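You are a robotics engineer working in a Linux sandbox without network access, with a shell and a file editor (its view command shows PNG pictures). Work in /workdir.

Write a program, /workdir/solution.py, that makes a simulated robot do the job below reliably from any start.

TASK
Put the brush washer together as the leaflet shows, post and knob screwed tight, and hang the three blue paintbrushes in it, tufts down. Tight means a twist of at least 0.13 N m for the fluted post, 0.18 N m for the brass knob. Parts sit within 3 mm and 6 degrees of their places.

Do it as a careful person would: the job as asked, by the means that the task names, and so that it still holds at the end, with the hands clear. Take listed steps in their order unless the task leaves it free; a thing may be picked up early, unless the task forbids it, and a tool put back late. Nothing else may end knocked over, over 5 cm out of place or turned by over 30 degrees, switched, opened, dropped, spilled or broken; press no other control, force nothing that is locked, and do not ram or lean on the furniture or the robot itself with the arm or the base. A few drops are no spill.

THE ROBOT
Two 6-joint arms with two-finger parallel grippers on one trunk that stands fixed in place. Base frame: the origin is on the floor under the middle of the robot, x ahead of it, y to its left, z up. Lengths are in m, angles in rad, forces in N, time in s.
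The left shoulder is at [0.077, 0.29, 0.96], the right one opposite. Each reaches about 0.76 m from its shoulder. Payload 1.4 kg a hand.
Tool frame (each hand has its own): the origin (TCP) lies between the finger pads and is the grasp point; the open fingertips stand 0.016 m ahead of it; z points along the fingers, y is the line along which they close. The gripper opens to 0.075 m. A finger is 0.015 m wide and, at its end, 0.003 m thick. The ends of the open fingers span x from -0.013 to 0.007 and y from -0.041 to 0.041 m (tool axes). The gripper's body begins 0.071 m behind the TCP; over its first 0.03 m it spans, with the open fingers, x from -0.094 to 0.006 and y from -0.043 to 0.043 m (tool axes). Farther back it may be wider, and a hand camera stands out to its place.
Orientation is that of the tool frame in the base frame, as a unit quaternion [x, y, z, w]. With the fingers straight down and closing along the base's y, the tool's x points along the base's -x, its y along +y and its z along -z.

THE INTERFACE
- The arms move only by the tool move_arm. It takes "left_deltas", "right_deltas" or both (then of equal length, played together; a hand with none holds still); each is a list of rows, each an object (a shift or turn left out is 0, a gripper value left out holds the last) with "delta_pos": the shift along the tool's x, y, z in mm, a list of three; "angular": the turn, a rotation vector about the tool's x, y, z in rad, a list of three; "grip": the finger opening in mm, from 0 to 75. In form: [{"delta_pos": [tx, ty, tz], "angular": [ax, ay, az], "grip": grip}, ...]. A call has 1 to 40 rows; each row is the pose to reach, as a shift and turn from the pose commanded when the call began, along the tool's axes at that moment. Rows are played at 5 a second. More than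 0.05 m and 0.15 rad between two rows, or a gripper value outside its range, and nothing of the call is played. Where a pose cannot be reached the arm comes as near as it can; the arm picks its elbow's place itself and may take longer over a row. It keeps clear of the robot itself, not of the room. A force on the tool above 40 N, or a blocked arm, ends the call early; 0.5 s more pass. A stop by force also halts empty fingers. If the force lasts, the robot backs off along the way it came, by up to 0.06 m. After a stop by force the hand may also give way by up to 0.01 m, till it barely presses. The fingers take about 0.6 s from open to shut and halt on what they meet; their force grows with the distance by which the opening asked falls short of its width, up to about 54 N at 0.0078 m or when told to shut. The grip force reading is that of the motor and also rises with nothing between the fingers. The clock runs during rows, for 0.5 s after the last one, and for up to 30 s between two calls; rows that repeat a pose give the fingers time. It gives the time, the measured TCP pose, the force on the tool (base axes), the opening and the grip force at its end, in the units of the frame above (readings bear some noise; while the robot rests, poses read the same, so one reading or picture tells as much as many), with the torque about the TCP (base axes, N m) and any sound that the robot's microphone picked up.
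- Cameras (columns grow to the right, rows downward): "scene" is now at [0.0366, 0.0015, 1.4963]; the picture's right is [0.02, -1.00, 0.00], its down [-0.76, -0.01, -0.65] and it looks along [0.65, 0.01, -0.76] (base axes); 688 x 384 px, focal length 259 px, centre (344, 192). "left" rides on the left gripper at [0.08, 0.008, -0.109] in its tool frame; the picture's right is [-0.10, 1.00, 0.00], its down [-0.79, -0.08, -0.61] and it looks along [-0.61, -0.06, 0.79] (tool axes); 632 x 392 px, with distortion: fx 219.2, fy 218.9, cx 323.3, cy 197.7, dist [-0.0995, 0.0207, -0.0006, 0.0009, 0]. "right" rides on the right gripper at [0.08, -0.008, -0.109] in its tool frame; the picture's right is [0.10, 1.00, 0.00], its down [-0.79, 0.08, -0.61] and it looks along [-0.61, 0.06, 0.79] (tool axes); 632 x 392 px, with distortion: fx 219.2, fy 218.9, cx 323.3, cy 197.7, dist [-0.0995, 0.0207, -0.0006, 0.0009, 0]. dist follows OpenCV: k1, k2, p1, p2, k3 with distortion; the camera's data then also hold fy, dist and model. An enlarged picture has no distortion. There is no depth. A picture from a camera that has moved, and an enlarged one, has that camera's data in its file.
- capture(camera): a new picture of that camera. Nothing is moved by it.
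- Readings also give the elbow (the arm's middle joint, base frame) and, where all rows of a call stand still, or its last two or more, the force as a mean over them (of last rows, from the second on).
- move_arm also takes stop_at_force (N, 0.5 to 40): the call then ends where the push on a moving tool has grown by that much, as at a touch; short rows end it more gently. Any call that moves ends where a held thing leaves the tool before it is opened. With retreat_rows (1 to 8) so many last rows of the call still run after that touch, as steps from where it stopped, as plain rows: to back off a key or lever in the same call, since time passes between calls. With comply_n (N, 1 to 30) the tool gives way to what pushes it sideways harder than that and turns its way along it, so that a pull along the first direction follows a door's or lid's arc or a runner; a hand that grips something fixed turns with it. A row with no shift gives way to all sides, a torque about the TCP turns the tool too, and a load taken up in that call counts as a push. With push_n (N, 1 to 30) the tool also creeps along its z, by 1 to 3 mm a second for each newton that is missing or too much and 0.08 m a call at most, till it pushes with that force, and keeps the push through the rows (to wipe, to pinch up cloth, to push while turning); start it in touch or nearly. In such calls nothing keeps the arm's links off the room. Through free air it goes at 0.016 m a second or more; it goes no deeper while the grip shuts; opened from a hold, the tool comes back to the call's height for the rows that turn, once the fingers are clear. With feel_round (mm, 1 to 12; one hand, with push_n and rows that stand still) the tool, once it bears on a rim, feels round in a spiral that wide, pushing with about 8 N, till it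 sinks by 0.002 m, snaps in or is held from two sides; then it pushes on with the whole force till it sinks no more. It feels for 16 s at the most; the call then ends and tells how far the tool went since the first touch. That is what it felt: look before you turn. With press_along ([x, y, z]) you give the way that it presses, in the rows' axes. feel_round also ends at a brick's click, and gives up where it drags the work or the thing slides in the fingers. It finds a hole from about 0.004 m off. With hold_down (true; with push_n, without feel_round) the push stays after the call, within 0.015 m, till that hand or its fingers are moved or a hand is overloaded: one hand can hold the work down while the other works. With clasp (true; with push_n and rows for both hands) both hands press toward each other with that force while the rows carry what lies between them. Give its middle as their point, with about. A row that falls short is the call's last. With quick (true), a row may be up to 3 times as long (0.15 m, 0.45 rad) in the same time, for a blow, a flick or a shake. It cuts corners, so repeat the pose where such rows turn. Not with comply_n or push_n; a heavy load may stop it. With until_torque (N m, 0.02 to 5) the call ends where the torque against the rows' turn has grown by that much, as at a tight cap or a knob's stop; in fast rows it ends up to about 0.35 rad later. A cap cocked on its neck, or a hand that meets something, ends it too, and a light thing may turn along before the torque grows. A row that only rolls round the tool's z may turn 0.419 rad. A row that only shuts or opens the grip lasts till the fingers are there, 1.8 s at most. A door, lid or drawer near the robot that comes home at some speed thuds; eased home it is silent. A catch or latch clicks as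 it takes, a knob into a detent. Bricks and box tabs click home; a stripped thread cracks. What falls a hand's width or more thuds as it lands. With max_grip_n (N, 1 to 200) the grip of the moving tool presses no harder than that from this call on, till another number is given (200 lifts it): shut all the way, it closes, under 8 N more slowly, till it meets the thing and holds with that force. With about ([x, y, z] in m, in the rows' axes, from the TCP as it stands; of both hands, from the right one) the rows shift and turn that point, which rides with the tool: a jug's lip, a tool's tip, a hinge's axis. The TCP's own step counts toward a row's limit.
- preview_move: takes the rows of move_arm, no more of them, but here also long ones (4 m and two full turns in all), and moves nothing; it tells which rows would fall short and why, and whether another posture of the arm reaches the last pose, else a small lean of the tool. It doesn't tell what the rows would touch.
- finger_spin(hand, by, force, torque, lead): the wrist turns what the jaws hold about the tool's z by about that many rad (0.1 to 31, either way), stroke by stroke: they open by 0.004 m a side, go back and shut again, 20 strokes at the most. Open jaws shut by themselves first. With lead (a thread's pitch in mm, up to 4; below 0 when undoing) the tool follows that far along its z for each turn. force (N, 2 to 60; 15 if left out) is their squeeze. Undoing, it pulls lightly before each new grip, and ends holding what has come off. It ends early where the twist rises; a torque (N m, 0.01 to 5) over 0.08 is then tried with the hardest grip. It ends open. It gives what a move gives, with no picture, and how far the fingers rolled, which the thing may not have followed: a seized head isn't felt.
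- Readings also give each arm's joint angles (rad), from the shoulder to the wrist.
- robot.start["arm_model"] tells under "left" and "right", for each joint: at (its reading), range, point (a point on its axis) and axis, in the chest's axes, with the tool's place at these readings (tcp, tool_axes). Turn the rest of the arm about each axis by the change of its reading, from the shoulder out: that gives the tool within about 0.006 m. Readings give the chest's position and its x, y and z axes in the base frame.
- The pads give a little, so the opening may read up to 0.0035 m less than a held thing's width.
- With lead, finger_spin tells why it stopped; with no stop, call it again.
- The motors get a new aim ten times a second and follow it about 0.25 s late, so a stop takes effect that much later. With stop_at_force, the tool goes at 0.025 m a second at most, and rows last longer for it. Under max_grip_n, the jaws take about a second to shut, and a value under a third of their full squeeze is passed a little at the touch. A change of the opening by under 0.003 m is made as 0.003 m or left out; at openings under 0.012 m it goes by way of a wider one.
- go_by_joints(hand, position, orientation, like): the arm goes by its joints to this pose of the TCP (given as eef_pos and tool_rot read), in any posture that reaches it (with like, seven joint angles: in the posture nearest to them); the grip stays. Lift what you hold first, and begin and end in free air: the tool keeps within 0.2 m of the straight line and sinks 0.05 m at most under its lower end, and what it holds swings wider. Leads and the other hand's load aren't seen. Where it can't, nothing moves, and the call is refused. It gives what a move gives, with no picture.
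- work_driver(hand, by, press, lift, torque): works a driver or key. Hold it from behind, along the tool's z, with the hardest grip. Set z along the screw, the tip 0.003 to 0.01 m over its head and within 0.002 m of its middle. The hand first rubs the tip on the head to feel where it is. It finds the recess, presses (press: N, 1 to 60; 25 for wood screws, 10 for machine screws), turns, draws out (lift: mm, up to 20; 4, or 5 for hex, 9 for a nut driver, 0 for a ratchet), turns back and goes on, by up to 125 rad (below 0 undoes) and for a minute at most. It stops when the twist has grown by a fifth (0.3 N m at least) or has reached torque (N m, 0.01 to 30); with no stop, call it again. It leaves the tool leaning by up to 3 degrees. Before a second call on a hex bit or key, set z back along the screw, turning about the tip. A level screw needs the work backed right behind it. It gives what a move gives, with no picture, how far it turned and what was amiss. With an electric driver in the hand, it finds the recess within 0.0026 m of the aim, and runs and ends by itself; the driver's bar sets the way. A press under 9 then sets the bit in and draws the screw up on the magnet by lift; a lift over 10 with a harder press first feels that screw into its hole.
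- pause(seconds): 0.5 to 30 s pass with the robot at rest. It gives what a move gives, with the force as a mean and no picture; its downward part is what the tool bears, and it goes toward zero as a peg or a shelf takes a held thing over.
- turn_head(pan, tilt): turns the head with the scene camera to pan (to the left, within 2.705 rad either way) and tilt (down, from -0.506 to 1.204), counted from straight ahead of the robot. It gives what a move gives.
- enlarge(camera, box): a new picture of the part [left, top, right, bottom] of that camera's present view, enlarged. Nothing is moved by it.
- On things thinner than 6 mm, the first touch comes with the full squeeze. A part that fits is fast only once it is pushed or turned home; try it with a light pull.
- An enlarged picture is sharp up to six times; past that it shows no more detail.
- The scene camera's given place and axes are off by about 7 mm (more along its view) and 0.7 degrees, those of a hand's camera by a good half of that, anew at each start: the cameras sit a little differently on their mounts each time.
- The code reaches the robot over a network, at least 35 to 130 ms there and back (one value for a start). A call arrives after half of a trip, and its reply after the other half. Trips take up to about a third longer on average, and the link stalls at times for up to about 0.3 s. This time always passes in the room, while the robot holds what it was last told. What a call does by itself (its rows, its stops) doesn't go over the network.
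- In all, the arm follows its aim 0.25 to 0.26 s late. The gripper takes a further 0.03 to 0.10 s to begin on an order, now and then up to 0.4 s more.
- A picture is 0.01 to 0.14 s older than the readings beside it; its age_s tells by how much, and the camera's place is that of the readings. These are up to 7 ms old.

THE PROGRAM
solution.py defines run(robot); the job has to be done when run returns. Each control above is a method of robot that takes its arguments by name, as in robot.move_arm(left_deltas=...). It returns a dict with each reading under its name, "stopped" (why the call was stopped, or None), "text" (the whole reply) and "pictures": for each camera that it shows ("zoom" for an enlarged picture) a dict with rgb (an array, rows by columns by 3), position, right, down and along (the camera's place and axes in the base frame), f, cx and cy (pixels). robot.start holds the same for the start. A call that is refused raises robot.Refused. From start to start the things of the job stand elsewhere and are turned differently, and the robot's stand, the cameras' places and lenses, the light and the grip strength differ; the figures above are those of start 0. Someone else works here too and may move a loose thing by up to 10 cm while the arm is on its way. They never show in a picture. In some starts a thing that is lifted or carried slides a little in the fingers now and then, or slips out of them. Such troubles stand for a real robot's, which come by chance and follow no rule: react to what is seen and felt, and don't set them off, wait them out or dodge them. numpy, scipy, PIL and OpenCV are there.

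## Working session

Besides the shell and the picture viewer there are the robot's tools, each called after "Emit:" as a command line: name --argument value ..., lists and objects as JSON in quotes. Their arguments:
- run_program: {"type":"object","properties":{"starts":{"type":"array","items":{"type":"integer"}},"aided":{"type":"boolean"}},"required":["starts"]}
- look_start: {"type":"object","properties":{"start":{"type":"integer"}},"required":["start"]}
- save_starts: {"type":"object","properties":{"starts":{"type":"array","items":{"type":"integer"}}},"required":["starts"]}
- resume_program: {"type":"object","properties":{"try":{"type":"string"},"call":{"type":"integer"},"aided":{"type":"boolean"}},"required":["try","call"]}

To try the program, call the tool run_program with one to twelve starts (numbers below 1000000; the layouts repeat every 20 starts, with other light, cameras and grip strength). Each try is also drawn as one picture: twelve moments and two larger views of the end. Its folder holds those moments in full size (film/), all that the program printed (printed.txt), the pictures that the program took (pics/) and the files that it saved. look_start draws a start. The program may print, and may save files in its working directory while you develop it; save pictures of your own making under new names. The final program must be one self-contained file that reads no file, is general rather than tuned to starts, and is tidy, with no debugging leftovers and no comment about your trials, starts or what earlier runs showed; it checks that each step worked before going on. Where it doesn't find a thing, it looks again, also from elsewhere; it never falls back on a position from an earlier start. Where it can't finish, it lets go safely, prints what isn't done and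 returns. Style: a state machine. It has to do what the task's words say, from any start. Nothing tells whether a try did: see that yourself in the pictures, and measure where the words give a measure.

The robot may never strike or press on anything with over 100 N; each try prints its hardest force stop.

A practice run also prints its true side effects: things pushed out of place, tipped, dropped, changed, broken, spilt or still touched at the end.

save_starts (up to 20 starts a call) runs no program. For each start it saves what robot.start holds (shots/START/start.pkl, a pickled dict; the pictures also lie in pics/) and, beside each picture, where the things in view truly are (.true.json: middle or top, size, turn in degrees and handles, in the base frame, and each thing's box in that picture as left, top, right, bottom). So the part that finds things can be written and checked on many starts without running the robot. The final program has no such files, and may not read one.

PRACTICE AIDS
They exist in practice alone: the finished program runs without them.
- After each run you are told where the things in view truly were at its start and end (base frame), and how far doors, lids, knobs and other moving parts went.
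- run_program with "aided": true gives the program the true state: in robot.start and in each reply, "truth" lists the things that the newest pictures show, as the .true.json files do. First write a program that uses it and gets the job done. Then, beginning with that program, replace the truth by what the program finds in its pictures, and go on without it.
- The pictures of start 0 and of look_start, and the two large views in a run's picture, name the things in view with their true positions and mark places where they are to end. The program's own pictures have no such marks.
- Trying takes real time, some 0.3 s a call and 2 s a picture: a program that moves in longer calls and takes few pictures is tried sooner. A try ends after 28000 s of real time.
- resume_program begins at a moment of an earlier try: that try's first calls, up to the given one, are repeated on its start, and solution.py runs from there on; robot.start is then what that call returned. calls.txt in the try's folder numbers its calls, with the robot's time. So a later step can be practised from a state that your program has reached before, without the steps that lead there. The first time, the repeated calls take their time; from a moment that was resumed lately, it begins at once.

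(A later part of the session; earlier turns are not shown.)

```bash
cd /workdir && cat src/c_vision.py src/explib.py tools/lib.py tools/kin.py
```

```text
# ---------------------------------------------------------------------------------------------
# Pictures, and the fitting of outlines to their edges
# ---------------------------------------------------------------------------------------------

class Body:
    """A frame, with or without a shape, whose pose is given relative to a parent frame."""

    def __init__(self, local, shape=None, parent=None, name=""):
        self.local, self.shape, self.parent, self.name = local, shape, parent, name

    @property
    def base(self):
        return np.eye(4) if self.parent is None else self.parent.world

    @property
    def world(self):
        return self.base @ self.local

    @property
    def position(self):
        return self.world[:3, 3]

    def rides_on(self, other):
        return self is other or (self.parent is not None and self.parent.rides_on(other))

    def put(self, world, parent=None):
        self.parent = parent
        self.local = inverse(self.base) @ world


def camera_pose(picture):
    left, _, right = np.linalg.svd(np.array([picture["right"], picture["down"], picture["along"]]).T)
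    return pose(picture["position"], left @ right)


class View:
    """A picture and the camera frame that it was taken from."""

    def __init__(self, picture, camera):
        self.camera = camera
        self.rgb = np.asarray(picture["rgb"])
        self.size = np.array(self.rgb.shape[1::-1])
        self.focal = np.array([picture["f"], picture.get("fy", picture["f"])])
        self.centre = np.array([picture["cx"], picture["cy"]]) - 0.5
        self.distortion = picture.get("dist")
        self.smooth = cv2.GaussianBlur(self.rgb.astype(np.float32), (0, 0), 0.8)
        self.grain = 0.15 + float(np.median(norm(np.diff(self.smooth[::4], axis=1))))

    def project(self, points):
        """Pixels of points in the base frame; what is behind the camera lands far outside."""
        local = carry(inverse(self.camera.world), points)
        flat = local[..., :2] / np.maximum(local[..., 2:], 1e-3)
        if self.distortion is not None:
            k1, k2, p1, p2, k3 = self.distortion
            x, y = np.moveaxis(np.clip(flat, -4, 4), -1, 0)
            r2 = x * x + y * y
            gain = 1 + r2 * (k1 + r2 * (k2 + r2 * k3))
            flat = np.stack([x * gain + 2 * p1 * x * y + p2 * (r2 + 2 * x * x),
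                             y * gain + 2 * p2 * x * y + p1 * (r2 + 2 * y * y)], -1)
        return np.where(local[..., 2:] > 0.02, flat * self.focal + self.centre, -1e4)

    def on_level(self, pixels, height):
        """Where the rays of pixels meet a level plane (for pictures without distortion)."""
        flat = (np.atleast_2d(pixels) - self.centre) / self.focal
        frame = self.camera.world
        rays = np.c_[flat, np.ones(len(flat))] @ frame[:3, :3].T
        return frame[:3, 3] + rays * (height - frame[2, 3]) / np.minimum(rays[:, 2:], -1e-3)

    def shows(self, pixels, margin=3):
        return ((pixels >= margin) & (pixels <= self.size - 1 - margin)).all(-1)

    def sample(self, pixels, image=None):
        """Interpolated values at a two-dimensional array of pixels."""
        return cv2.remap(self.smooth if image is None else image, pixels.astype(np.float32), None,
                         cv2.INTER_LINEAR, borderMode=cv2.BORDER_REPLICATE)

    def edges_across(self, pixels, normals, reach, keep=6):
        """Offsets (px) and strengths (0 to 1) of the best edges on a line through each pixel."""
        steps = np.arange(-np.ceil(reach.max()) - 1, np.ceil(reach.max()) + 1.1, 0.5)
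        line = pixels[:, None] + steps[:, None] * normals[:, None]
        along = (normals[:, ::-1] * [-1, 1])[:, None]
        strips = [self.sample(line + side * along) for side in (-2, 0, 2)]
        mean = sum(strips) / 3
        slope = norm(mean[:, 2:] - mean[:, :-2])
        askew = norm(strips[2] - strips[0])[:, 2:-2] / 4
        before, here, after = slope[:, :-2], slope[:, 1:-1], slope[:, 2:]
        offsets = steps[2:-2] + 0.25 * (before - after) / np.minimum(before - 2 * here + after, -1e-6)
        clear = np.maximum(here - 1.5 * askew - 0.7 * self.grain, 0)
        strength = clear / (clear + 1.5 * self.grain + 0.02 * mean[:, 2:-2].mean(-1))
        strength *= (here >= before) & (here > after) & self.shows(line[:, 2:-2], 2)
        strength *= np.abs(steps[2:-2]) <= reach[:, None]
        best = np.argsort(-strength, axis=1)[:, :keep]
        strength = np.take_along_axis(strength, best, 1)
        return np.where(strength > 0, np.take_along_axis(offsets, best, 1), 1e3), strength


def outline(view, body, blockers, spacing=7):
    """The visible edge points of a body in a view: points, pixels, normals and edge numbers."""
    eye, frame = view.camera.position, body.world
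    points, tangents, labels = body.shape.edges(carry(inverse(frame), eye))
    points, tangents = carry(frame, points), tangents @ frame[:3, :3].T
    pixels = view.project(points)
    length = np.cumsum(np.minimum(norm(np.diff(pixels, axis=0, prepend=1e4)), spacing)) // spacing
    keep = np.flatnonzero((np.diff(length, prepend=-1) > 0) & view.shows(pixels))
    for other in blockers:
        if len(keep):
            back = inverse(other.world)
            keep = keep[~other.shape.hides(carry(back, points[keep]), carry(back, eye), other is body)]
    along = unit(view.project(points[keep] + 1e-4 * tangents[keep]) - pixels[keep])
    return points[keep], pixels[keep], along[:, ::-1] * [-1, 1], labels[keep]


class Fit:
    """Moves some frames until the outlines of bodies lie on the edges in the views.

    `loose` maps each frame that may move to the covariance of its twist, in its parent's axes.
    Afterwards `support` tells for each body which share of its outline was met by an edge,
    `seen` how many outline points were in view, and `covariance` how sure each frame now is.
    """

    def __init__(self, views, bodies, loose, blockers, rounds=(1, 0.4, 0.1, 0)):
        self.views, self.bodies, self.blockers = views, bodies, blockers
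        self.frames = list(loose)
        self.prior = block_diag(*loose.values())
        self.stiffness = np.linalg.inv(self.prior)
        self.random = np.random.default_rng(0)
        self.support, self.seen = dict.fromkeys(bodies, 0.0), dict.fromkeys(bodies, 0)
        self.covariance, self.score = dict(loose), 0.0
        anchors = [frame.local for frame in self.frames]
        for scale in rounds:
            self.drift = np.concatenate([twist_to(f.local, a) for f, a in zip(self.frames, anchors)])
            if not self._gather(scale):
                return
            guesses = self._guess(scale) if scale else [np.zeros(len(self.drift))]
            steps = np.array([self._polish(guess) for guess in guesses])
            scores = self._rate(steps)
            step, self.score = steps[scores.argmax()], scores.max()
            for frame, twist in zip(self.frames, step.reshape(-1, 6)):
                frame.local = twisted(frame.local, twist)
        self._report(step)

    def _gather(self, scale):
        """Collects outline points, how they move with each frame, and the edges near them."""
        rows = []
        for view, (number, body) in itertools.product(self.views, enumerate(self.bodies)):
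            points, pixels, normals, labels = outline(view, body, self.blockers)
            if len(points) < 3:
                continue
            pull = np.stack([((view.project(points + 1e-5 * axis) - pixels) * normals).sum(1) / 1e-5
                             for axis in (X, Y, Z)], 1)
            columns = []
            for frame in self.frames:
                axes = frame.base[:3, :3] * (int(body.rides_on(frame)) - int(view.camera.rides_on(frame)))
                columns += [pull @ axes, np.cross(points - frame.position, pull) @ axes]
            slopes = np.hstack(columns)
            blur = np.hypot(0.55, body.shape.tolerance * norm(pull))
            doubt = scale * np.sqrt(((slopes @ self.prior) * slopes).sum(1))
            offsets, strengths = view.edges_across(pixels, normals, np.minimum(3 * (doubt + blur), 60))
            weights = np.minimum(1, np.sqrt(12 / np.bincount(labels)[labels]))
            rows.append((slopes, blur, offsets, strengths, weights, np.full(len(points), number)))
        if rows:
            (self.slopes, self.blur, self.offsets, self.strengths,
             self.weights, self.owners) = map(np.concatenate, zip(*rows))
        return bool(rows) and self.strengths.any()

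    def _match(self, steps, widen=1.0):
        """For each step, outline point and nearby edge: the miss in pixels and the agreement."""
        miss = self.offsets - (steps @ self.slopes.T)[..., None]
        return miss, self.strengths / (1 + (miss / (1.5 * widen * self.blur[:, None])) ** 2) ** 2

    def _rate(self, steps, widen=1.0):
        total = steps + self.drift
        strain = ((total @ self.stiffness) * total).sum(1)
        return self._match(steps, widen)[1].max(-1) @ self.weights - 0.5 * strain

    def _guess(self, scale, count=200, keep=5):
        """Draws poses by pinning random outline points to random edges; returns the best."""
        means = np.zeros((count, len(self.drift)))
        covariances = np.tile(self.prior * scale ** 2, (count, 1, 1))
        chance = self.strengths.max(1) * self.weights * self.slopes.any(1) + 1e-9
        chance /= np.sqrt(np.bincount(self.owners, chance))[self.owners]
        each = np.arange(count)
        for _ in range(8 + len(self.drift)):
            point = self.random.choice(len(chance), count, p=chance / chance.sum())
            slope = self.slopes[point]
            gain = np.einsum("hij,hj->hi", covariances, slope)
            variance = (gain * slope).sum(1) + (1.5 * self.blur[point]) ** 2
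            miss = self.offsets[point] - (means * slope).sum(1)[:, None]
            odds = self.strengths[point] ** 2 * np.exp(-0.5 * miss ** 2 / variance[:, None])
            pick = (odds / self.random.exponential(size=odds.shape)).argmax(1)
            used = (odds[each, pick] > 0.02) / variance
            means += gain * (used * miss[each, pick])[:, None]
            covariances -= used[:, None, None] * gain[:, :, None] * gain[:, None, :]
        return [np.zeros(len(self.drift)), *means[np.argsort(-self._rate(means, 2.0))[:keep]]]

    def _normal_equations(self, step, widen):
        miss, agreement = self._match(step, widen)
        nearest = np.arange(len(miss)), agreement.argmax(1)
        weighted = self.slopes.T * (agreement[nearest] * self.weights / self.blur ** 2)
        return (weighted @ self.slopes + self.stiffness,
                weighted @ miss[nearest] - self.stiffness @ (step + self.drift))

    def _polish(self, step):
        for widen in (3, 2.5, 2, 2, 1.5, 1.5, 1, 1, 1):
            step = step + np.linalg.solve(*self._normal_equations(step, widen))
        return step

    def _report(self, step):
        covariance = np.linalg.inv(self._normal_equations(step, 1)[0])
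        for k, frame in enumerate(self.frames):
            self.covariance[frame] = covariance[6 * k:6 * k + 6, 6 * k:6 * k + 6]
        met = self._match(step)[1].max(1) > 0.12
        for number, body in enumerate(self.bodies):
            own = self.owners == number
            self.seen[body] = int(own.sum())
            self.support[body] = float(met[own].mean()) if own.any() else 0.0


import numpy as np, pickle, time, cv2, os, sys
from scipy.spatial.transform import Rotation as Rot
np.set_printoptions(precision=4,suppress=True,linewidth=170)
DOWN=np.diag([-1.,1,-1])
def rz(a): return Rot.from_rotvec([0,0,a]).as_matrix()
def ry(a): return Rot.from_rotvec([0,a,0]).as_matrix()
def rx(a): return Rot.from_rotvec([a,0,0]).as_matrix()
def lean(yaw,tilt): return rz(np.radians(yaw))@ry(-np.radians(tilt))@DOWN
LOG=[]
class Arm:
    def __init__(s,robot,side):
        s.r=robot; s.side=side; s.take(robot.start); s.cp=s.p.copy(); s.cR=s.R.copy()
    def take(s,r):
        s.last=r; s.p=np.array(r[s.side+'_eef_pos']); s.R=Rot.from_quat(r[s.side+'_tool_rot']).as_matrix()
        s.q=np.array(r[s.side+'_joint angles']); s.F=np.array(r[s.side+'_contact_force']); s.M=np.array(r[s.side+'_moment']); s.open=r[s.side+'_opening']
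    def rows(s,poses,grip=None):
        rows=[]
        for p,R in poses:
            row={'delta_pos':(1000*s.cR.T@(p-s.cp)).tolist(),'angular':Rot.from_matrix(s.cR.T@R).as_rotvec().tolist()}
            if grip is not None: row['grip']=grip
            rows.append(row)
        return rows
    def go(s,p=None,R=None,grip=None,step=0.03,astep=0.12,hold=0,quiet=False,**kw):
        p=s.cp if p is None else np.array(p,float); R=s.cR if R is None else R
        w=Rot.from_matrix(s.cR.T@R).as_rotvec()
        n=int(max(1,np.ceil(np.linalg.norm(p-s.cp)/step),np.ceil(np.linalg.norm(w)/astep)))
        poses=[(s.cp+(p-s.cp)*k/n, s.cR@Rot.from_rotvec(w*k/n).as_matrix()) for k in range(1,n+1)]
        poses+=[poses[-1]]*hold
        return s.play(poses,grip,quiet,**kw)
    def play(s,poses,grip=None,quiet=False,**kw):
        for i in range(0,len(poses),40):
            ch=poses[i:i+40]
            r=s.r.move_arm(**{s.side+'_deltas':s.rows(ch,grip)},**kw)
            s.cp,s.cR=ch[-1]; s.take(r)
            if r['stopped']: break
        if not quiet: s.show()
        return r
    def show(s,tag=''):
        r=s.last
        print(tag,s.side,'t',r['time'],'p',s.p,'err mm',np.round(1000*(s.p-s.cp),1),'deg',np.round(np.degrees(Rot.from_matrix(s.R@s.cR.T).as_rotvec()),1),'F',s.F,'M',s.M,'open',s.open,r[s.side+'_grip_force'],r['stopped'],list(r['pictures']))
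    def joints(s,p,R):
        r=s.r.go_by_joints(hand=s.side,position=list(map(float,p)),orientation=Rot.from_matrix(R).as_quat().tolist())
        s.cp=np.array(p,float); s.cR=R; s.take(r); s.show('J'); return r
def project(c,P):
    P=np.atleast_2d(P)-c['position']; x=P@c['right']/(P@c['along']); y=P@c['down']/(P@c['along'])
    if 'dist' in c:
        k1,k2,p1,p2,k3=c['dist']; r2=x*x+y*y; g=1+k1*r2+k2*r2*r2+k3*r2**3
        x,y=x*g+2*p1*x*y+p2*(r2+2*x*x), y*g+p1*(r2+2*y*y)+2*p2*x*y
    return np.c_[c['f']*x+c['cx'],c.get('fy',c['f'])*y+c['cy']]
def rec(tag,cam,r,key,arms):
    pic=dict(r['pictures'][key]); d=dict(tag=tag,cam=cam,pic=pic,reply={k:v for k,v in r.items() if k!='pictures'})
    for a in arms: d[a.side]=dict(p=a.p,R=a.R,q=a.q,cp=a.cp,cR=a.cR,F=a.F,M=a.M,open=a.open)
    LOG.append(d); return pic
def snap(robot,cam,tag,arms=()):
    return rec(tag,cam,robot.capture(camera=cam),cam,arms)
def zoom(robot,cam,full,P,size,tag,arms=()):
    P=np.array(P,float); uv=project(full,P)[0]; d=(P-full['position'])@full['along']
    H,W=full['rgb'].shape[:2]
    h=min(H,max(H/6,size*full['f']/d)); w=h*W/H
    u=np.clip(uv[0],w/2,W-w/2); v=np.clip(uv[1],h/2,H-h/2)
    box=[int(round(x)) for x in (u-w/2,v-h/2,u+w/2,v+h/2)]
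    p=rec(tag,cam,robot.enlarge(camera=cam,box=box),'zoom',arms); LOG[-1]['box']=box; return p
def dump():
    pickle.dump(LOG,open('log.pkl','wb'))
def truth(r,name): return [t for t in r['truth'] if name in t['name']]
import pickle, sys, json, glob, os
for _f in os.environ.get('PARTS','a_head b_shapes b2_parts c_vision').split():
    exec(compile(open(f'/workdir/src/{_f}.py').read(),f'/workdir/src/{_f}.py','exec'))
np.set_printoptions(precision=3,suppress=True,linewidth=170)
def grid(ims,cols):
    h=max(i.shape[0] for i in ims); w=max(i.shape[1] for i in ims); M=np.zeros((h*((len(ims)+cols-1)//cols),w*cols,3),np.uint8)
    for k,i in enumerate(ims): r,c=divmod(k,cols); M[r*h:r*h+i.shape[0],c*w:c*w+i.shape[1]]=i
    return M
def draw(v,bodies,blockers,sc=1,flip=False,text=''):
    im=cv2.resize(np.ascontiguousarray(v.rgb[...,::-1]),None,fx=sc,fy=sc,interpolation=cv2.INTER_CUBIC)
    for k,b in enumerate(bodies):
        for u in (outline(v,b,blockers)[1]+0.5)*sc-0.5:
            cv2.circle(im,(int(round(u[0]*4)),int(round(u[1]*4))),3,[(0,0,255),(0,255,0),(255,0,255),(0,255,255)][k%4],-1,cv2.LINE_AA,2)
    if flip: im=np.ascontiguousarray(im[::-1,::-1])
    cv2.putText(im,text,(3,14),0,0.5,(0,255,255),1)
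    return im
def tw(t): return np.round(np.r_[t[:3]/MM,t[3:]/DEG],2)
import numpy as np, pickle
from scipy.spatial.transform import Rotation as Rot
from scipy.optimize import least_squares
class Chain:
    def __init__(s, m, chest=(0,0,0.96)):
        s.at=np.array(m['at']); s.rng=np.array(m['range']); s.pt=np.array(m['point'])+chest
        s.ax=np.array(m['axis']); s.tcp=np.array(m['tcp'])+chest; s.R=np.array(m['tool_axes']).T
        s.idx=[i for i in range(7) if np.linalg.norm(s.ax[i])>0.5]
    def fk(s,q,full=False):
        R=np.eye(3); t=np.zeros(3); P=[];A=[]
        for i in s.idx:
            P.append(R@s.pt[i]+t); A.append(R@s.ax[i])
            Ri=Rot.from_rotvec(s.ax[i]/np.linalg.norm(s.ax[i])*(q[i]-s.at[i])).as_matrix()
            t=t+R@(s.pt[i]-Ri@s.pt[i]); R=R@Ri
        if full: return R@s.tcp+t, R@s.R, np.array(P), np.array(A)
        return R@s.tcp+t, R@s.R
    def ik(s,p,R,q0=None):
        q=np.array(s.at if q0 is None else q0,float)
        for it in range(100):
            pp,RR,P,A=s.fk(q,True)
            e=np.r_[p-pp,0.2*Rot.from_matrix(R@RR.T).as_rotvec()]
            if np.linalg.norm(e)<1e-4: break
            J=np.vstack([np.cross(A,pp-P).T,0.2*A.T])
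            d=np.linalg.solve(J.T@J+1e-4*np.eye(6),J.T@e)
            d*=min(1,0.3/np.abs(d).max())
            q[s.idx]+=d; q=np.clip(q,s.rng[:,0],s.rng[:,1])
        return q,np.linalg.norm(e)
DOWN=np.diag([-1.,1,-1])
def rz(a): return Rot.from_rotvec([0,0,a]).as_matrix()
def ry(a): return Rot.from_rotvec([0,a,0]).as_matrix()
def rx(a): return Rot.from_rotvec([a,0,0]).as_matrix()
if __name__=='__main__':
    np.set_printoptions(precision=3,suppress=True,linewidth=160)
    st=pickle.load(open('shots/0/start.pkl','rb'))
    L=Chain(st['arm_model']['left']); Rr=Chain(st['arm_model']['right'])
    for k in range(1,6):
        s2=pickle.load(open(f'shots/{k}/start.pkl','rb'))
        p,R=L.fk(s2['left_joint angles']); print(p-s2['left_eef_pos'], Rot.from_matrix(R@Rot.from_quat(s2['left_tool_rot']).as_matrix().T).as_rotvec())
    for x in (0.21,0.3,0.37,0.52,0.63):
        for y in (-0.095,0.105,0.3,0.48):
            for z in (0.76,0.88,0.95):
                q,e=L.ik(np.array([x,y,z]),DOWN); print('L down',x,y,z,q,round(e,3))
    for a in (0,20,30,45):
        for x,y in ((0.36,-0.065),(0.36,-0.3),(0.36,-0.415),(0.51,-0.165),(0.51,-0.415),(0.46,-0.065)):
            q,e=Rr.ik(np.array([x,y,0.76]),ry(np.radians(a))@DOWN); print('R pick',a,x,y,q,round(e,3))
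```

```bash
cd /workdir && cat tools/kinerr.py tools/dims2.py src/e2.py tools/show.py tools/mont.py; python3 -c "
import pickle
s=pickle.load(open('shots/0/start.pkl','rb'))
import pprint; pprint.pprint(s['arm_model'],width=160); print(s.keys())"
```

```text
exec(open('tools/lib.py').read())
sys.path.insert(0,'tools'); from kin import Chain
st=pickle.load(open('shots/2/start.pkl','rb')); C=pickle.load(open('v/cal2.pkl','rb'))
for side in ('left','right'):
    ch=Chain(st['arm_model'][side]); rows=[]
    Ms=[c[5] for c in C if c[0]==side]; M=twisted(Ms[0],np.median([twist_to(m,Ms[0]) for m in Ms],0))
    for s,a,camw,cam0,cov,_ in C:
        if s!=side: continue
        tool=pose(a['p'],a['R']); true=camw@inverse(M); e=twist_to(true,tool)
        p,R,P,A=ch.fk(a['q'],True); J=np.vstack([np.cross(A,p-P).T,A.T])
        ms=[(P[1]*.5+P[2]*.5,1.3,1),(P[2]*.5+P[3]*.5,0.9,2),(P[4],0.45,3),(P[5],0.35,4),(p-R@[0.045,0,0.09],0.7,5)]
        tau=np.array([sum(A[j]@np.cross(c-P[j],-9.8*m*Z) for c,m,k in ms if k>=j) for j in range(6)])
        rows.append((e,J,block_diag(R,R),tau,cov,a))
    for name,fn in (('none',lambda r:np.zeros((6,1))),('tool',lambda r:r[2]),('joints',lambda r:r[1]),('joints+tool',lambda r:np.c_[r[1],r[2]]),('j+t+sag',lambda r:np.c_[r[1],r[2],(r[1]*r[3])[:,1:]/3]),('j+t+sag+base',lambda r:np.c_[r[1],r[2],(r[1]*r[3])[:,1:]/3,np.eye(6)])):
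        H=0;g=0
        for r in rows:
            A=fn(r); W=np.linalg.inv(r[4]+spread(0.5,0.1)); H=H+A.T@W@A; g=g+A.T@W@r[0]
        x=np.linalg.solve(H+np.eye(len(g))/0.03**2,g); res=np.array([tw(r[0]-fn(r)@x) for r in rows])
        print(side,name,np.sqrt(np.mean(res**2,0)),'\n     ',np.round(x/DEG,2))
    if side=='right':
      for r,e in zip(rows,res): print(tw(r[0]),e,np.round(r[5]['q'],2))
exec(open('tools/lib.py').read())
LOG=pickle.load(open('runs/004_start2/log.pkl','rb'))
T={t['name']:t for d in LOG[:24] for t in d['reply']['truth']}
# rings (z,r), holes (z,r,R,n,phase), walls
D={'pot':dict(rings=[[46,54],[46,56.6],[44.5,58],[51,3],[2,58],[18,12],[12,53],[9,13]],holes=[],walls=[[1,58,43,58],[19,4,49,4]],solids=[(0,44,54,57.7),(44,45.3,54.2,56.4),(0,8,0,57),(0,17.5,0,11.8),(0,49.5,0,3.9)]),
'sieve':dict(rings=[[3,47.8],[23,10.3],[23,4.35],[0.5,48]],holes=[[3,2,19,12,0],[3,2,29,18,10],[3,2,39,24,0]],walls=[[3,11,21,11]],solids=[(0.5,2.8,0,47.7),(0,22.5,4.5,10.8)]),
'disc':dict(rings=[[6,46],[0.7,46],[21,11.5],[21,4.5]],holes=[[6,5.7,34,3,30]],walls=[[6,11,20,11]],solids=[(1,5.7,0,45.8),(0,20.7,4.6,11.4)]),
'post':dict(rings=[[60,9.5],[91,3],[12,9.7]],holes=[],walls=[[13,10,59,10],[62,4,89,4],[1,10,11,10]],solids=[(0,59.5,0,9.4),(0,89.5,0,3.8)]),
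'knob':dict(rings=[[0.3,13.7],[14,13.4]],holes=[],walls=[[1,13.8,12,13.8]],solids=[(0,13.6,0,13.3)]),
'brush':dict(rings=[[24,3.4],[52,4.4],[66,8],[104,5],[66,4.4]],holes=[],walls=[[1,.7,10,3.2],[10,3.2,18,4],[25,3.5,51,4.4],[53,4.4,65,4.4],[67,8,98,8],[99.5,7.7,103.5,5.4],[105,5,169,2.4]],solids=[(10,52,0,3.2),(52,66,0,4.3),(66.5,99,0,7.8),(99,130,0,4),(130,170,0,2.3)])}
def shape(d):
    return Lathed([tuple(r) for r in d['rings']]+[(z,r,x,y) for z,r,R,n,ph in d['holes'] for x,y in around(R,n,ph*DEG)],d['walls'],d['solids'])
def mk(n,s): return Body(pose([*T[n]['centre'][:2],0.742],rot(Z*T[n]['yaw']*DEG)),name=s)
board=Body(pose([0.39,0.005,0.742]),BOARD,name='board'); pot=Body(pose([0.42,0.005,0.742]),name='pot')
sieve,disc,post,knob=mk('washer sieve','sieve'),mk('brush holder disc','disc'),mk('fluted post','post'),mk('brass knob','knob')
sieve2=mk('washer sieve','sieve'); sieve2.local[:2,3]=[0.286,-0.008]
brs=[Body(pose([0.324,y,0.758],rot(Y*90*DEG)),name='brush') for y in (-0.165,-0.24,-0.315)]
BB=[pot,sieve,sieve2,disc,post,knob]+brs
def reshape():
    for b in BB: b.shape=shape(D[b.name])
reshape()
B1=[board,pot,sieve,disc,post,knob]+brs; B2=[board,pot,sieve2,disc,post,knob]+brs
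cam=Body(camera_pose(LOG[0]['pic'])); V=[View(d['pic'],cam) for d in LOG[:11]]
Fit(V[:1],B1,{cam:spread(10,0.8)},B1); Fit(V[1:],B1[:1],{cam:spread(5,0.4)},B1)
looks=[(cam,V[1:],B1,B1,None)]
i=11
while i<len(LOG):
    d=LOG[i]; ids=[i]+([i+1] if i+1<len(LOG) and LOG[i+1]['tag']!='cal' else []); i=ids[-1]+1
    if 25 in ids: continue
    a=d[d['cam']]; tool=Body(pose(a['p'],a['R']),PALM); c=Body(inverse(tool.local)@camera_pose(d['pic']),parent=tool)
    F=[Body(pose([0,k*a['open']/2,0]),FINGERS[k],tool) for k in (-1,1)]; vs=[View(LOG[k]['pic'],c) for k in ids]
    B=B1 if i<26 else B2; BL=B+F+[tool]
    Fit(vs,F,{c:spread(4,0.3)},F); Fit(vs[:1],B,{tool:spread(6,2.5)},BL,rounds=(1,0.6,0.3,0.1,0)); f=Fit(vs,B,{tool:spread(2,0.5)},BL)
    looks.append((tool,vs,B,BL,(ids[0],c)))
frames=[l[0] for l in looks]+BB[1:]
cov={l[0]:spread(5,2) for l in looks}
for b in BB[1:]: cov[b]=spread((1,1,0.01),(.01,.01,1)) if b.name!='brush' else spread((0.3,1,1),(0.01,1,1))
names=[(n,'rings',k,j) for n in D for k in range(len(D[n]['rings'])) for j in (0,1)]+[(n,'holes',k,j) for n in D for k in range(len(D[n]['holes'])) for j in (0,1,2)]+[(n,'walls',k,j) for n in D for k in range(len(D[n]['walls'])) for j in (1,3)]+['cx','cy']
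ix={n:6*len(frames)+k for k,n in enumerate(names)}; N=6*len(frames)+len(names); cc=np.zeros(2)
for widen in (2,1.5,1.5,1.2,1,1,1,0.8,0.8):
    H=block_diag(*[np.linalg.inv(cov[f]) for f in frames],np.eye(len(names))/0.7**2); g=np.zeros(N); stat={}
    for fr,vs,B,BL,_ in looks:
        for v in vs:
            for b in B:
                P,uv,n,lab=outline(v,b,BL,5)
                if len(P)<3: continue
                pull=np.stack([((v.project(P+1e-5*ax)-uv)*n).sum(1)/1e-5 for ax in (X,Y,Z)],1); J=np.zeros((len(P),N))
                for f,sg in ((fr,-1),(b,1)):
                    if f in frames: k=6*frames.index(f); J[:,k:k+3]=sg*pull; J[:,k+3:k+6]=sg*np.cross(P-f.position,pull)
                blur=np.hypot(.5,0.12*MM*norm(pull)); o,s=v.edges_across(uv,n,4*blur*widen); ag=s/(1+(o/(1.5*widen*blur[:,None]))**2)**2; j=ag.argmax(1); r=o[np.arange(len(j)),j]; w=ag.max(1)/blur**2
                if v.distortion is not None: J[:,ix['cx']]=n[:,0]; J[:,ix['cy']]=n[:,1]
                if b.name in D:
                    d=D[b.name]; Pl=carry(inverse(b.world),P); pl=pull@b.world[:3,:3]*MM; er=unit(Pl*[1,1,0]); l=0
                    fine=norm(pull)*MM>1.1; w=w*np.where(fine,1,0.15)
                    def st(key,m):
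                        if (m&fine).any(): stat.setdefault((b.name,)+key,[]).extend(ag.max(1)[m&fine])
                    for k in range(len(d['rings'])):
                        m=lab==l; l+=1; J[m,ix[b.name,'rings',k,0]]=pl[m,2]; J[m,ix[b.name,'rings',k,1]]=(pl*er)[m].sum(1); st(('r',k),m)
                    for k,(z,rr,R,cnt,ph) in enumerate(d['holes']):
                        for c in around(R,cnt,ph*DEG):
                            m=lab==l; l+=1; c=np.r_[c,0]*MM; st(('h',k),m)
                            J[m,ix[b.name,'holes',k,0]]=pl[m,2]; J[m,ix[b.name,'holes',k,1]]=(pl*unit((Pl-c)*[1,1,0]))[m].sum(1); J[m,ix[b.name,'holes',k,2]]=pl[m]@unit(c)
                    for k,(z0,r0,z1,r1) in enumerate(d['walls']):
                        t=(Pl[:,2]/MM-z0)/(z1-z0); m=(lab>=l)&(t>0)&(t<1)&(np.abs(norm(Pl[:,:2])/MM-(r0+t*(r1-r0)))<0.1); st(('w',k),m)
                        J[m,ix[b.name,'walls',k,1]]=((pl*er).sum(1)*(1-t))[m]; J[m,ix[b.name,'walls',k,3]]=((pl*er).sum(1)*t)[m]
                u=np.flatnonzero(J.any(0)); H[np.ix_(u,u)]+=(J[:,u].T*w)@J[:,u]; g+=(J.T*w)@np.where(w>0,r,0)
    x=np.linalg.solve(H,g)
    for k,f in enumerate(frames): f.local=twisted(f.local,x[6*k:6*k+6])
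    for nme in names[:-2]: D[nme[0]][nme[1]][nme[2]][nme[3]]+=x[ix[nme]]
    cc+=x[-2:]
    for l in looks:
        for v in l[1]:
            if v.distortion is not None: v.centre=v.centre+x[-2:]
    reshape()
for n in D:
    print(n)
    for key in ('rings','holes','walls'):
        print('   ',key,[(np.round(r,2).tolist(),round(float(np.mean(stat.get((n,key[0],k),[0]))),2)) for k,r in enumerate(D[n][key])])
print(cc)
for b in BB: print(b.name,np.round(b.position/MM,2),b.world[:3,2])
pickle.dump([(LOG[l[4][0]]['cam'],LOG[l[4][0]][LOG[l[4][0]]['cam']],l[4][1].world,camera_pose(LOG[l[4][0]]['pic']),np.linalg.inv(H)[6*k:6*k+6,6*k:6*k+6],l[4][1].local) for k,l in enumerate(looks) if l[4]],open('v/cal2.pkl','wb'))
cv2.imwrite('v/a.png',grid([draw(l[1][1],l[2],l[3],flip=True) for l in looks if len(l[1])>1][:9],3))
def run(robot):
    L=Arm(robot,'left'); R=Arm(robot,'right'); A=(L,R)
    T={t['name']:np.array(t['centre']) for t in robot.start['truth']}
    pot=T['washer pot']; b=pot-[0.03,0,0]; b[2]=0.742
    try:
        R.go([0.20,-0.55,1.0],lean(-40,0))
        L.go([0.20,0.55,1.0],lean(40,0))
        r=robot.turn_head(pan=0.0,tilt=1.1)
        full=snap(robot,'scene','over',A)
        for n in ('washer pot','washer sieve','brush holder disc','fluted post','brass knob'):
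            zoom(robot,'scene',full,T[n],0.1,n,A)
        zoom(robot,'scene',full,pot+[-0.01,-0.245,-0.01],0.1,'brush',A)
        for sx in (-1,1):
            for sy in (-1,1): zoom(robot,'scene',full,b+[sx*0.14,sy*0.36,0],0.1,'corner',A)
        def look(arm,P,yaw,tilt,up,back,size,tag):
            P=np.array(P,float)
            p=P+rz(np.radians(yaw))@[-back,0,up]
            arm.go([*p[:2],max(0.92,p[2])],lean(yaw,tilt),quiet=True); arm.go(p,hold=1)
            f=snap(robot,arm.side,'cal',A); zoom(robot,arm.side,f,P,size,tag,A)
            arm.go([*p[:2],max(0.92,p[2])],quiet=True)
        look(L,T['fluted post'],0,25,0.02,0.03,0.12,'post')
        look(L,T['brass knob'],-30,25,0.03,0.02,0.04,'knob')
        look(L,T['brush holder disc'],-20,25,0.04,0.03,0.08,'disc')
        look(L,T['brush holder disc'],-60,0,0.05,0.0,0.1,'disc')
        look(L,pot,-40,25,0.07,0.03,0.12,'pot')
        look(L,pot,-70,10,0.08,0.0,0.12,'pot')
        look(L,pot,-10,10,0.12,0.0,0.12,'pot')
        look(L,T['washer sieve'],-70,25,0.04,0.03,0.08,'sieve')
        rng=np.random.default_rng(1)
        for k in range(22):
            az=rng.uniform(-65,-5); rr=rng.uniform(0.22,0.42); z=rng.uniform(0.88,1.0); yaw=az+rng.uniform(-50,50); tilt=rng.uniform(-3,20)
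            p=np.array([0.06+rr*np.cos(np.radians(az)),0.3+rr*np.sin(np.radians(az)),z])
            if p[0]<0.33: p[2]=max(p[2],0.95)
            L.go(p,rx(rng.uniform(-.15,.15))@lean(yaw,tilt),hold=1); snap(robot,'left','cal',A)
        L.go([0.20,0.55,1.0],lean(40,0))
        look(R,pot+[-0.01,-0.32,-0.01],90,25,0.04,0.03,0.13,'brush')
        look(R,pot+[-0.01,-0.245,-0.01],0,0,0.05,0.0,0.2,'brush')
        look(R,pot+[-0.01,-0.245,-0.01],90,0,0.05,-0.05,0.13,'brush')
        for k in range(16):
            az=-rng.uniform(-65,-5); rr=rng.uniform(0.22,0.42); z=rng.uniform(0.88,1.0); yaw=az+rng.uniform(-50,50); tilt=rng.uniform(-3,20)
            p=np.array([0.06+rr*np.cos(np.radians(az)),-0.3+rr*np.sin(np.radians(az)),z])
            if p[0]<0.33: p[2]=max(p[2],0.95)
            R.go(p,rx(rng.uniform(-.15,.15))@lean(yaw,tilt),hold=1); snap(robot,'right','cal',A)
    finally:
        dump()
import sys; sys.path.insert(0,'tools')
from vis0 import *
# show.py run out cols scale idx...
LOG=pickle.load(open(sys.argv[1]+'/log.pkl','rb')); ims=[]
if len(sys.argv)==2:
    for i,d in enumerate(LOG): print(i,d['cam'],d['tag'],[t['centre'] for t in d['reply'].get('truth',[]) if 'sieve' in t['name']],end=' | ')
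    sys.exit()
for i in sys.argv[5:]:
    d=LOG[int(i)]; im=d['pic']['rgb'][...,::-1]
    if d['cam']!='scene': im=im[::-1,::-1]
    sc=float(sys.argv[4]); im=cv2.resize(np.ascontiguousarray(im),None,fx=sc,fy=sc,interpolation=cv2.INTER_AREA if sc<1 else cv2.INTER_CUBIC)
    cv2.putText(im,f"{i} {d['cam']} {d['tag']}",(3,14),0,0.5,(0,255,255),1); ims.append(im)
cv2.imwrite(sys.argv[2],grid(ims,int(sys.argv[3])))
#!/usr/bin/env python3
import sys, cv2, numpy as np
# usage: mont.py out cols scale files...
out=sys.argv[1]; cols=int(sys.argv[2]); sc=float(sys.argv[3]); fs=sys.argv[4:]
ims=[]
for f in fs:
    im=cv2.imread(f)
    im=cv2.resize(im,None,fx=sc,fy=sc,interpolation=cv2.INTER_AREA if sc<1 else cv2.INTER_CUBIC)
    lab='/'.join(f.split('/')[1:2]+f.split('/')[-1:])
    cv2.putText(im,lab,(3,12),cv2.FONT_HERSHEY_SIMPLEX,0.4,(0,255,255),1)
    ims.append(im)
h=max(i.shape[0] for i in ims); w=max(i.shape[1] for i in ims)
rows=(len(ims)+cols-1)//cols
M=np.zeros((rows*h,cols*w,3),np.uint8)
for k,i in enumerate(ims):
    r,c=divmod(k,cols); M[r*h:r*h+i.shape[0],c*w:c*w+i.shape[1]]=i
cv2.imwrite(out,M)
{'left': {'at': [0.5428, 0.28274, 0.0, 1.55614, 1.31476, 1.57795, 0.54542],
          'axis': [[0.0, 0.0, -1.0],
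                   [0.5165, 0.8563, 0.0],
                   [0.0, 0.0, 0.0],
                   [0.5165, 0.8563, 0.0],
                   [0.5165, 0.8563, 0.0],
                   [0.8562, -0.5165, -0.0119],
                   [0.0065, -0.0123, 0.9999]],
          'point': [[0.06, 0.3, -0.0409],
                    [0.0771, 0.2896, 0.0],
                    [0.0771, 0.2896, 0.0],
                    [0.1402, 0.2516, 0.2535],
                    [0.3561, 0.1214, 0.2465],
                    [0.3892, 0.1015, 0.172],
                    [0.3551, 0.1223, 0.1372]],
          'range': [[-2.58309, 3.01942], [-1.53589, 2.05949], [0.0, 0.0], [0.03491, 3.05433], [-1.53589, 1.53589], [0.03491, 3.10669], [-2.05949, 2.05949]],
          'slides': [False, False, False, False, False, False, False],
          'tcp': [0.3103, 0.1238, 0.0065],
          'tool_axes': [[-1.0, -0.0026, 0.0064], [-0.0025, 0.9999, 0.0124], [-0.0065, 0.0123, -0.9999]]},
 'right': {'at': [-0.6257, 0.09146, 0.0, 1.78704, 1.26484, 1.58371, -0.62518],
           'axis': [[0.0, 0.0, 1.0],
                    [0.5857, 0.8105, 0.0],
                    [0.0, 0.0, 0.0],
                    [0.5857, 0.8105, 0.0],
                    [0.5857, 0.8105, 0.0],
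                    [-0.8105, 0.5857, 0.0017],
                    [-0.0089, -0.0095, -0.9999]],
           'point': [[0.06, -0.3, -0.0409],
                     [0.0762, -0.3117, 0.0],
                     [0.0762, -0.3117, 0.0],
                     [0.0958, -0.3258, 0.2629],
                     [0.2997, -0.4732, 0.2459],
                     [0.3317, -0.4963, 0.1718],
                     [0.2993, -0.4735, 0.1366]],
           'range': [[-2.58309, 3.01942], [-1.53589, 2.05949], [0.0, 0.0], [0.03491, 3.05433], [-1.53589, 1.53589], [0.03491, 3.10669], [-2.05949, 2.05949]],
           'slides': [False, False, False, False, False, False, False],
           'tcp': [0.2542, -0.4747, 0.006],
           'tool_axes': [[-1.0, 0.0006, 0.0089], [0.0005, 1.0, -0.0095], [-0.0089, -0.0095, -0.9999]]}}
dict_keys(['stopped', 'text', 'time', 'left_eef_pos', 'left_tool_rot', 'left_contact_force', 'left_moment', 'left_opening', 'left_grip_force', 'left_joint angles', 'left_elbow', 'right_eef_pos', 'right_tool_rot', 'right_contact_force', 'right_moment', 'right_opening', 'right_grip_force', 'right_joint angles', 'right_elbow', 'chest position', 'chest axes', 'head pan, tilt', 'pictures', 'arm_model'])
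```

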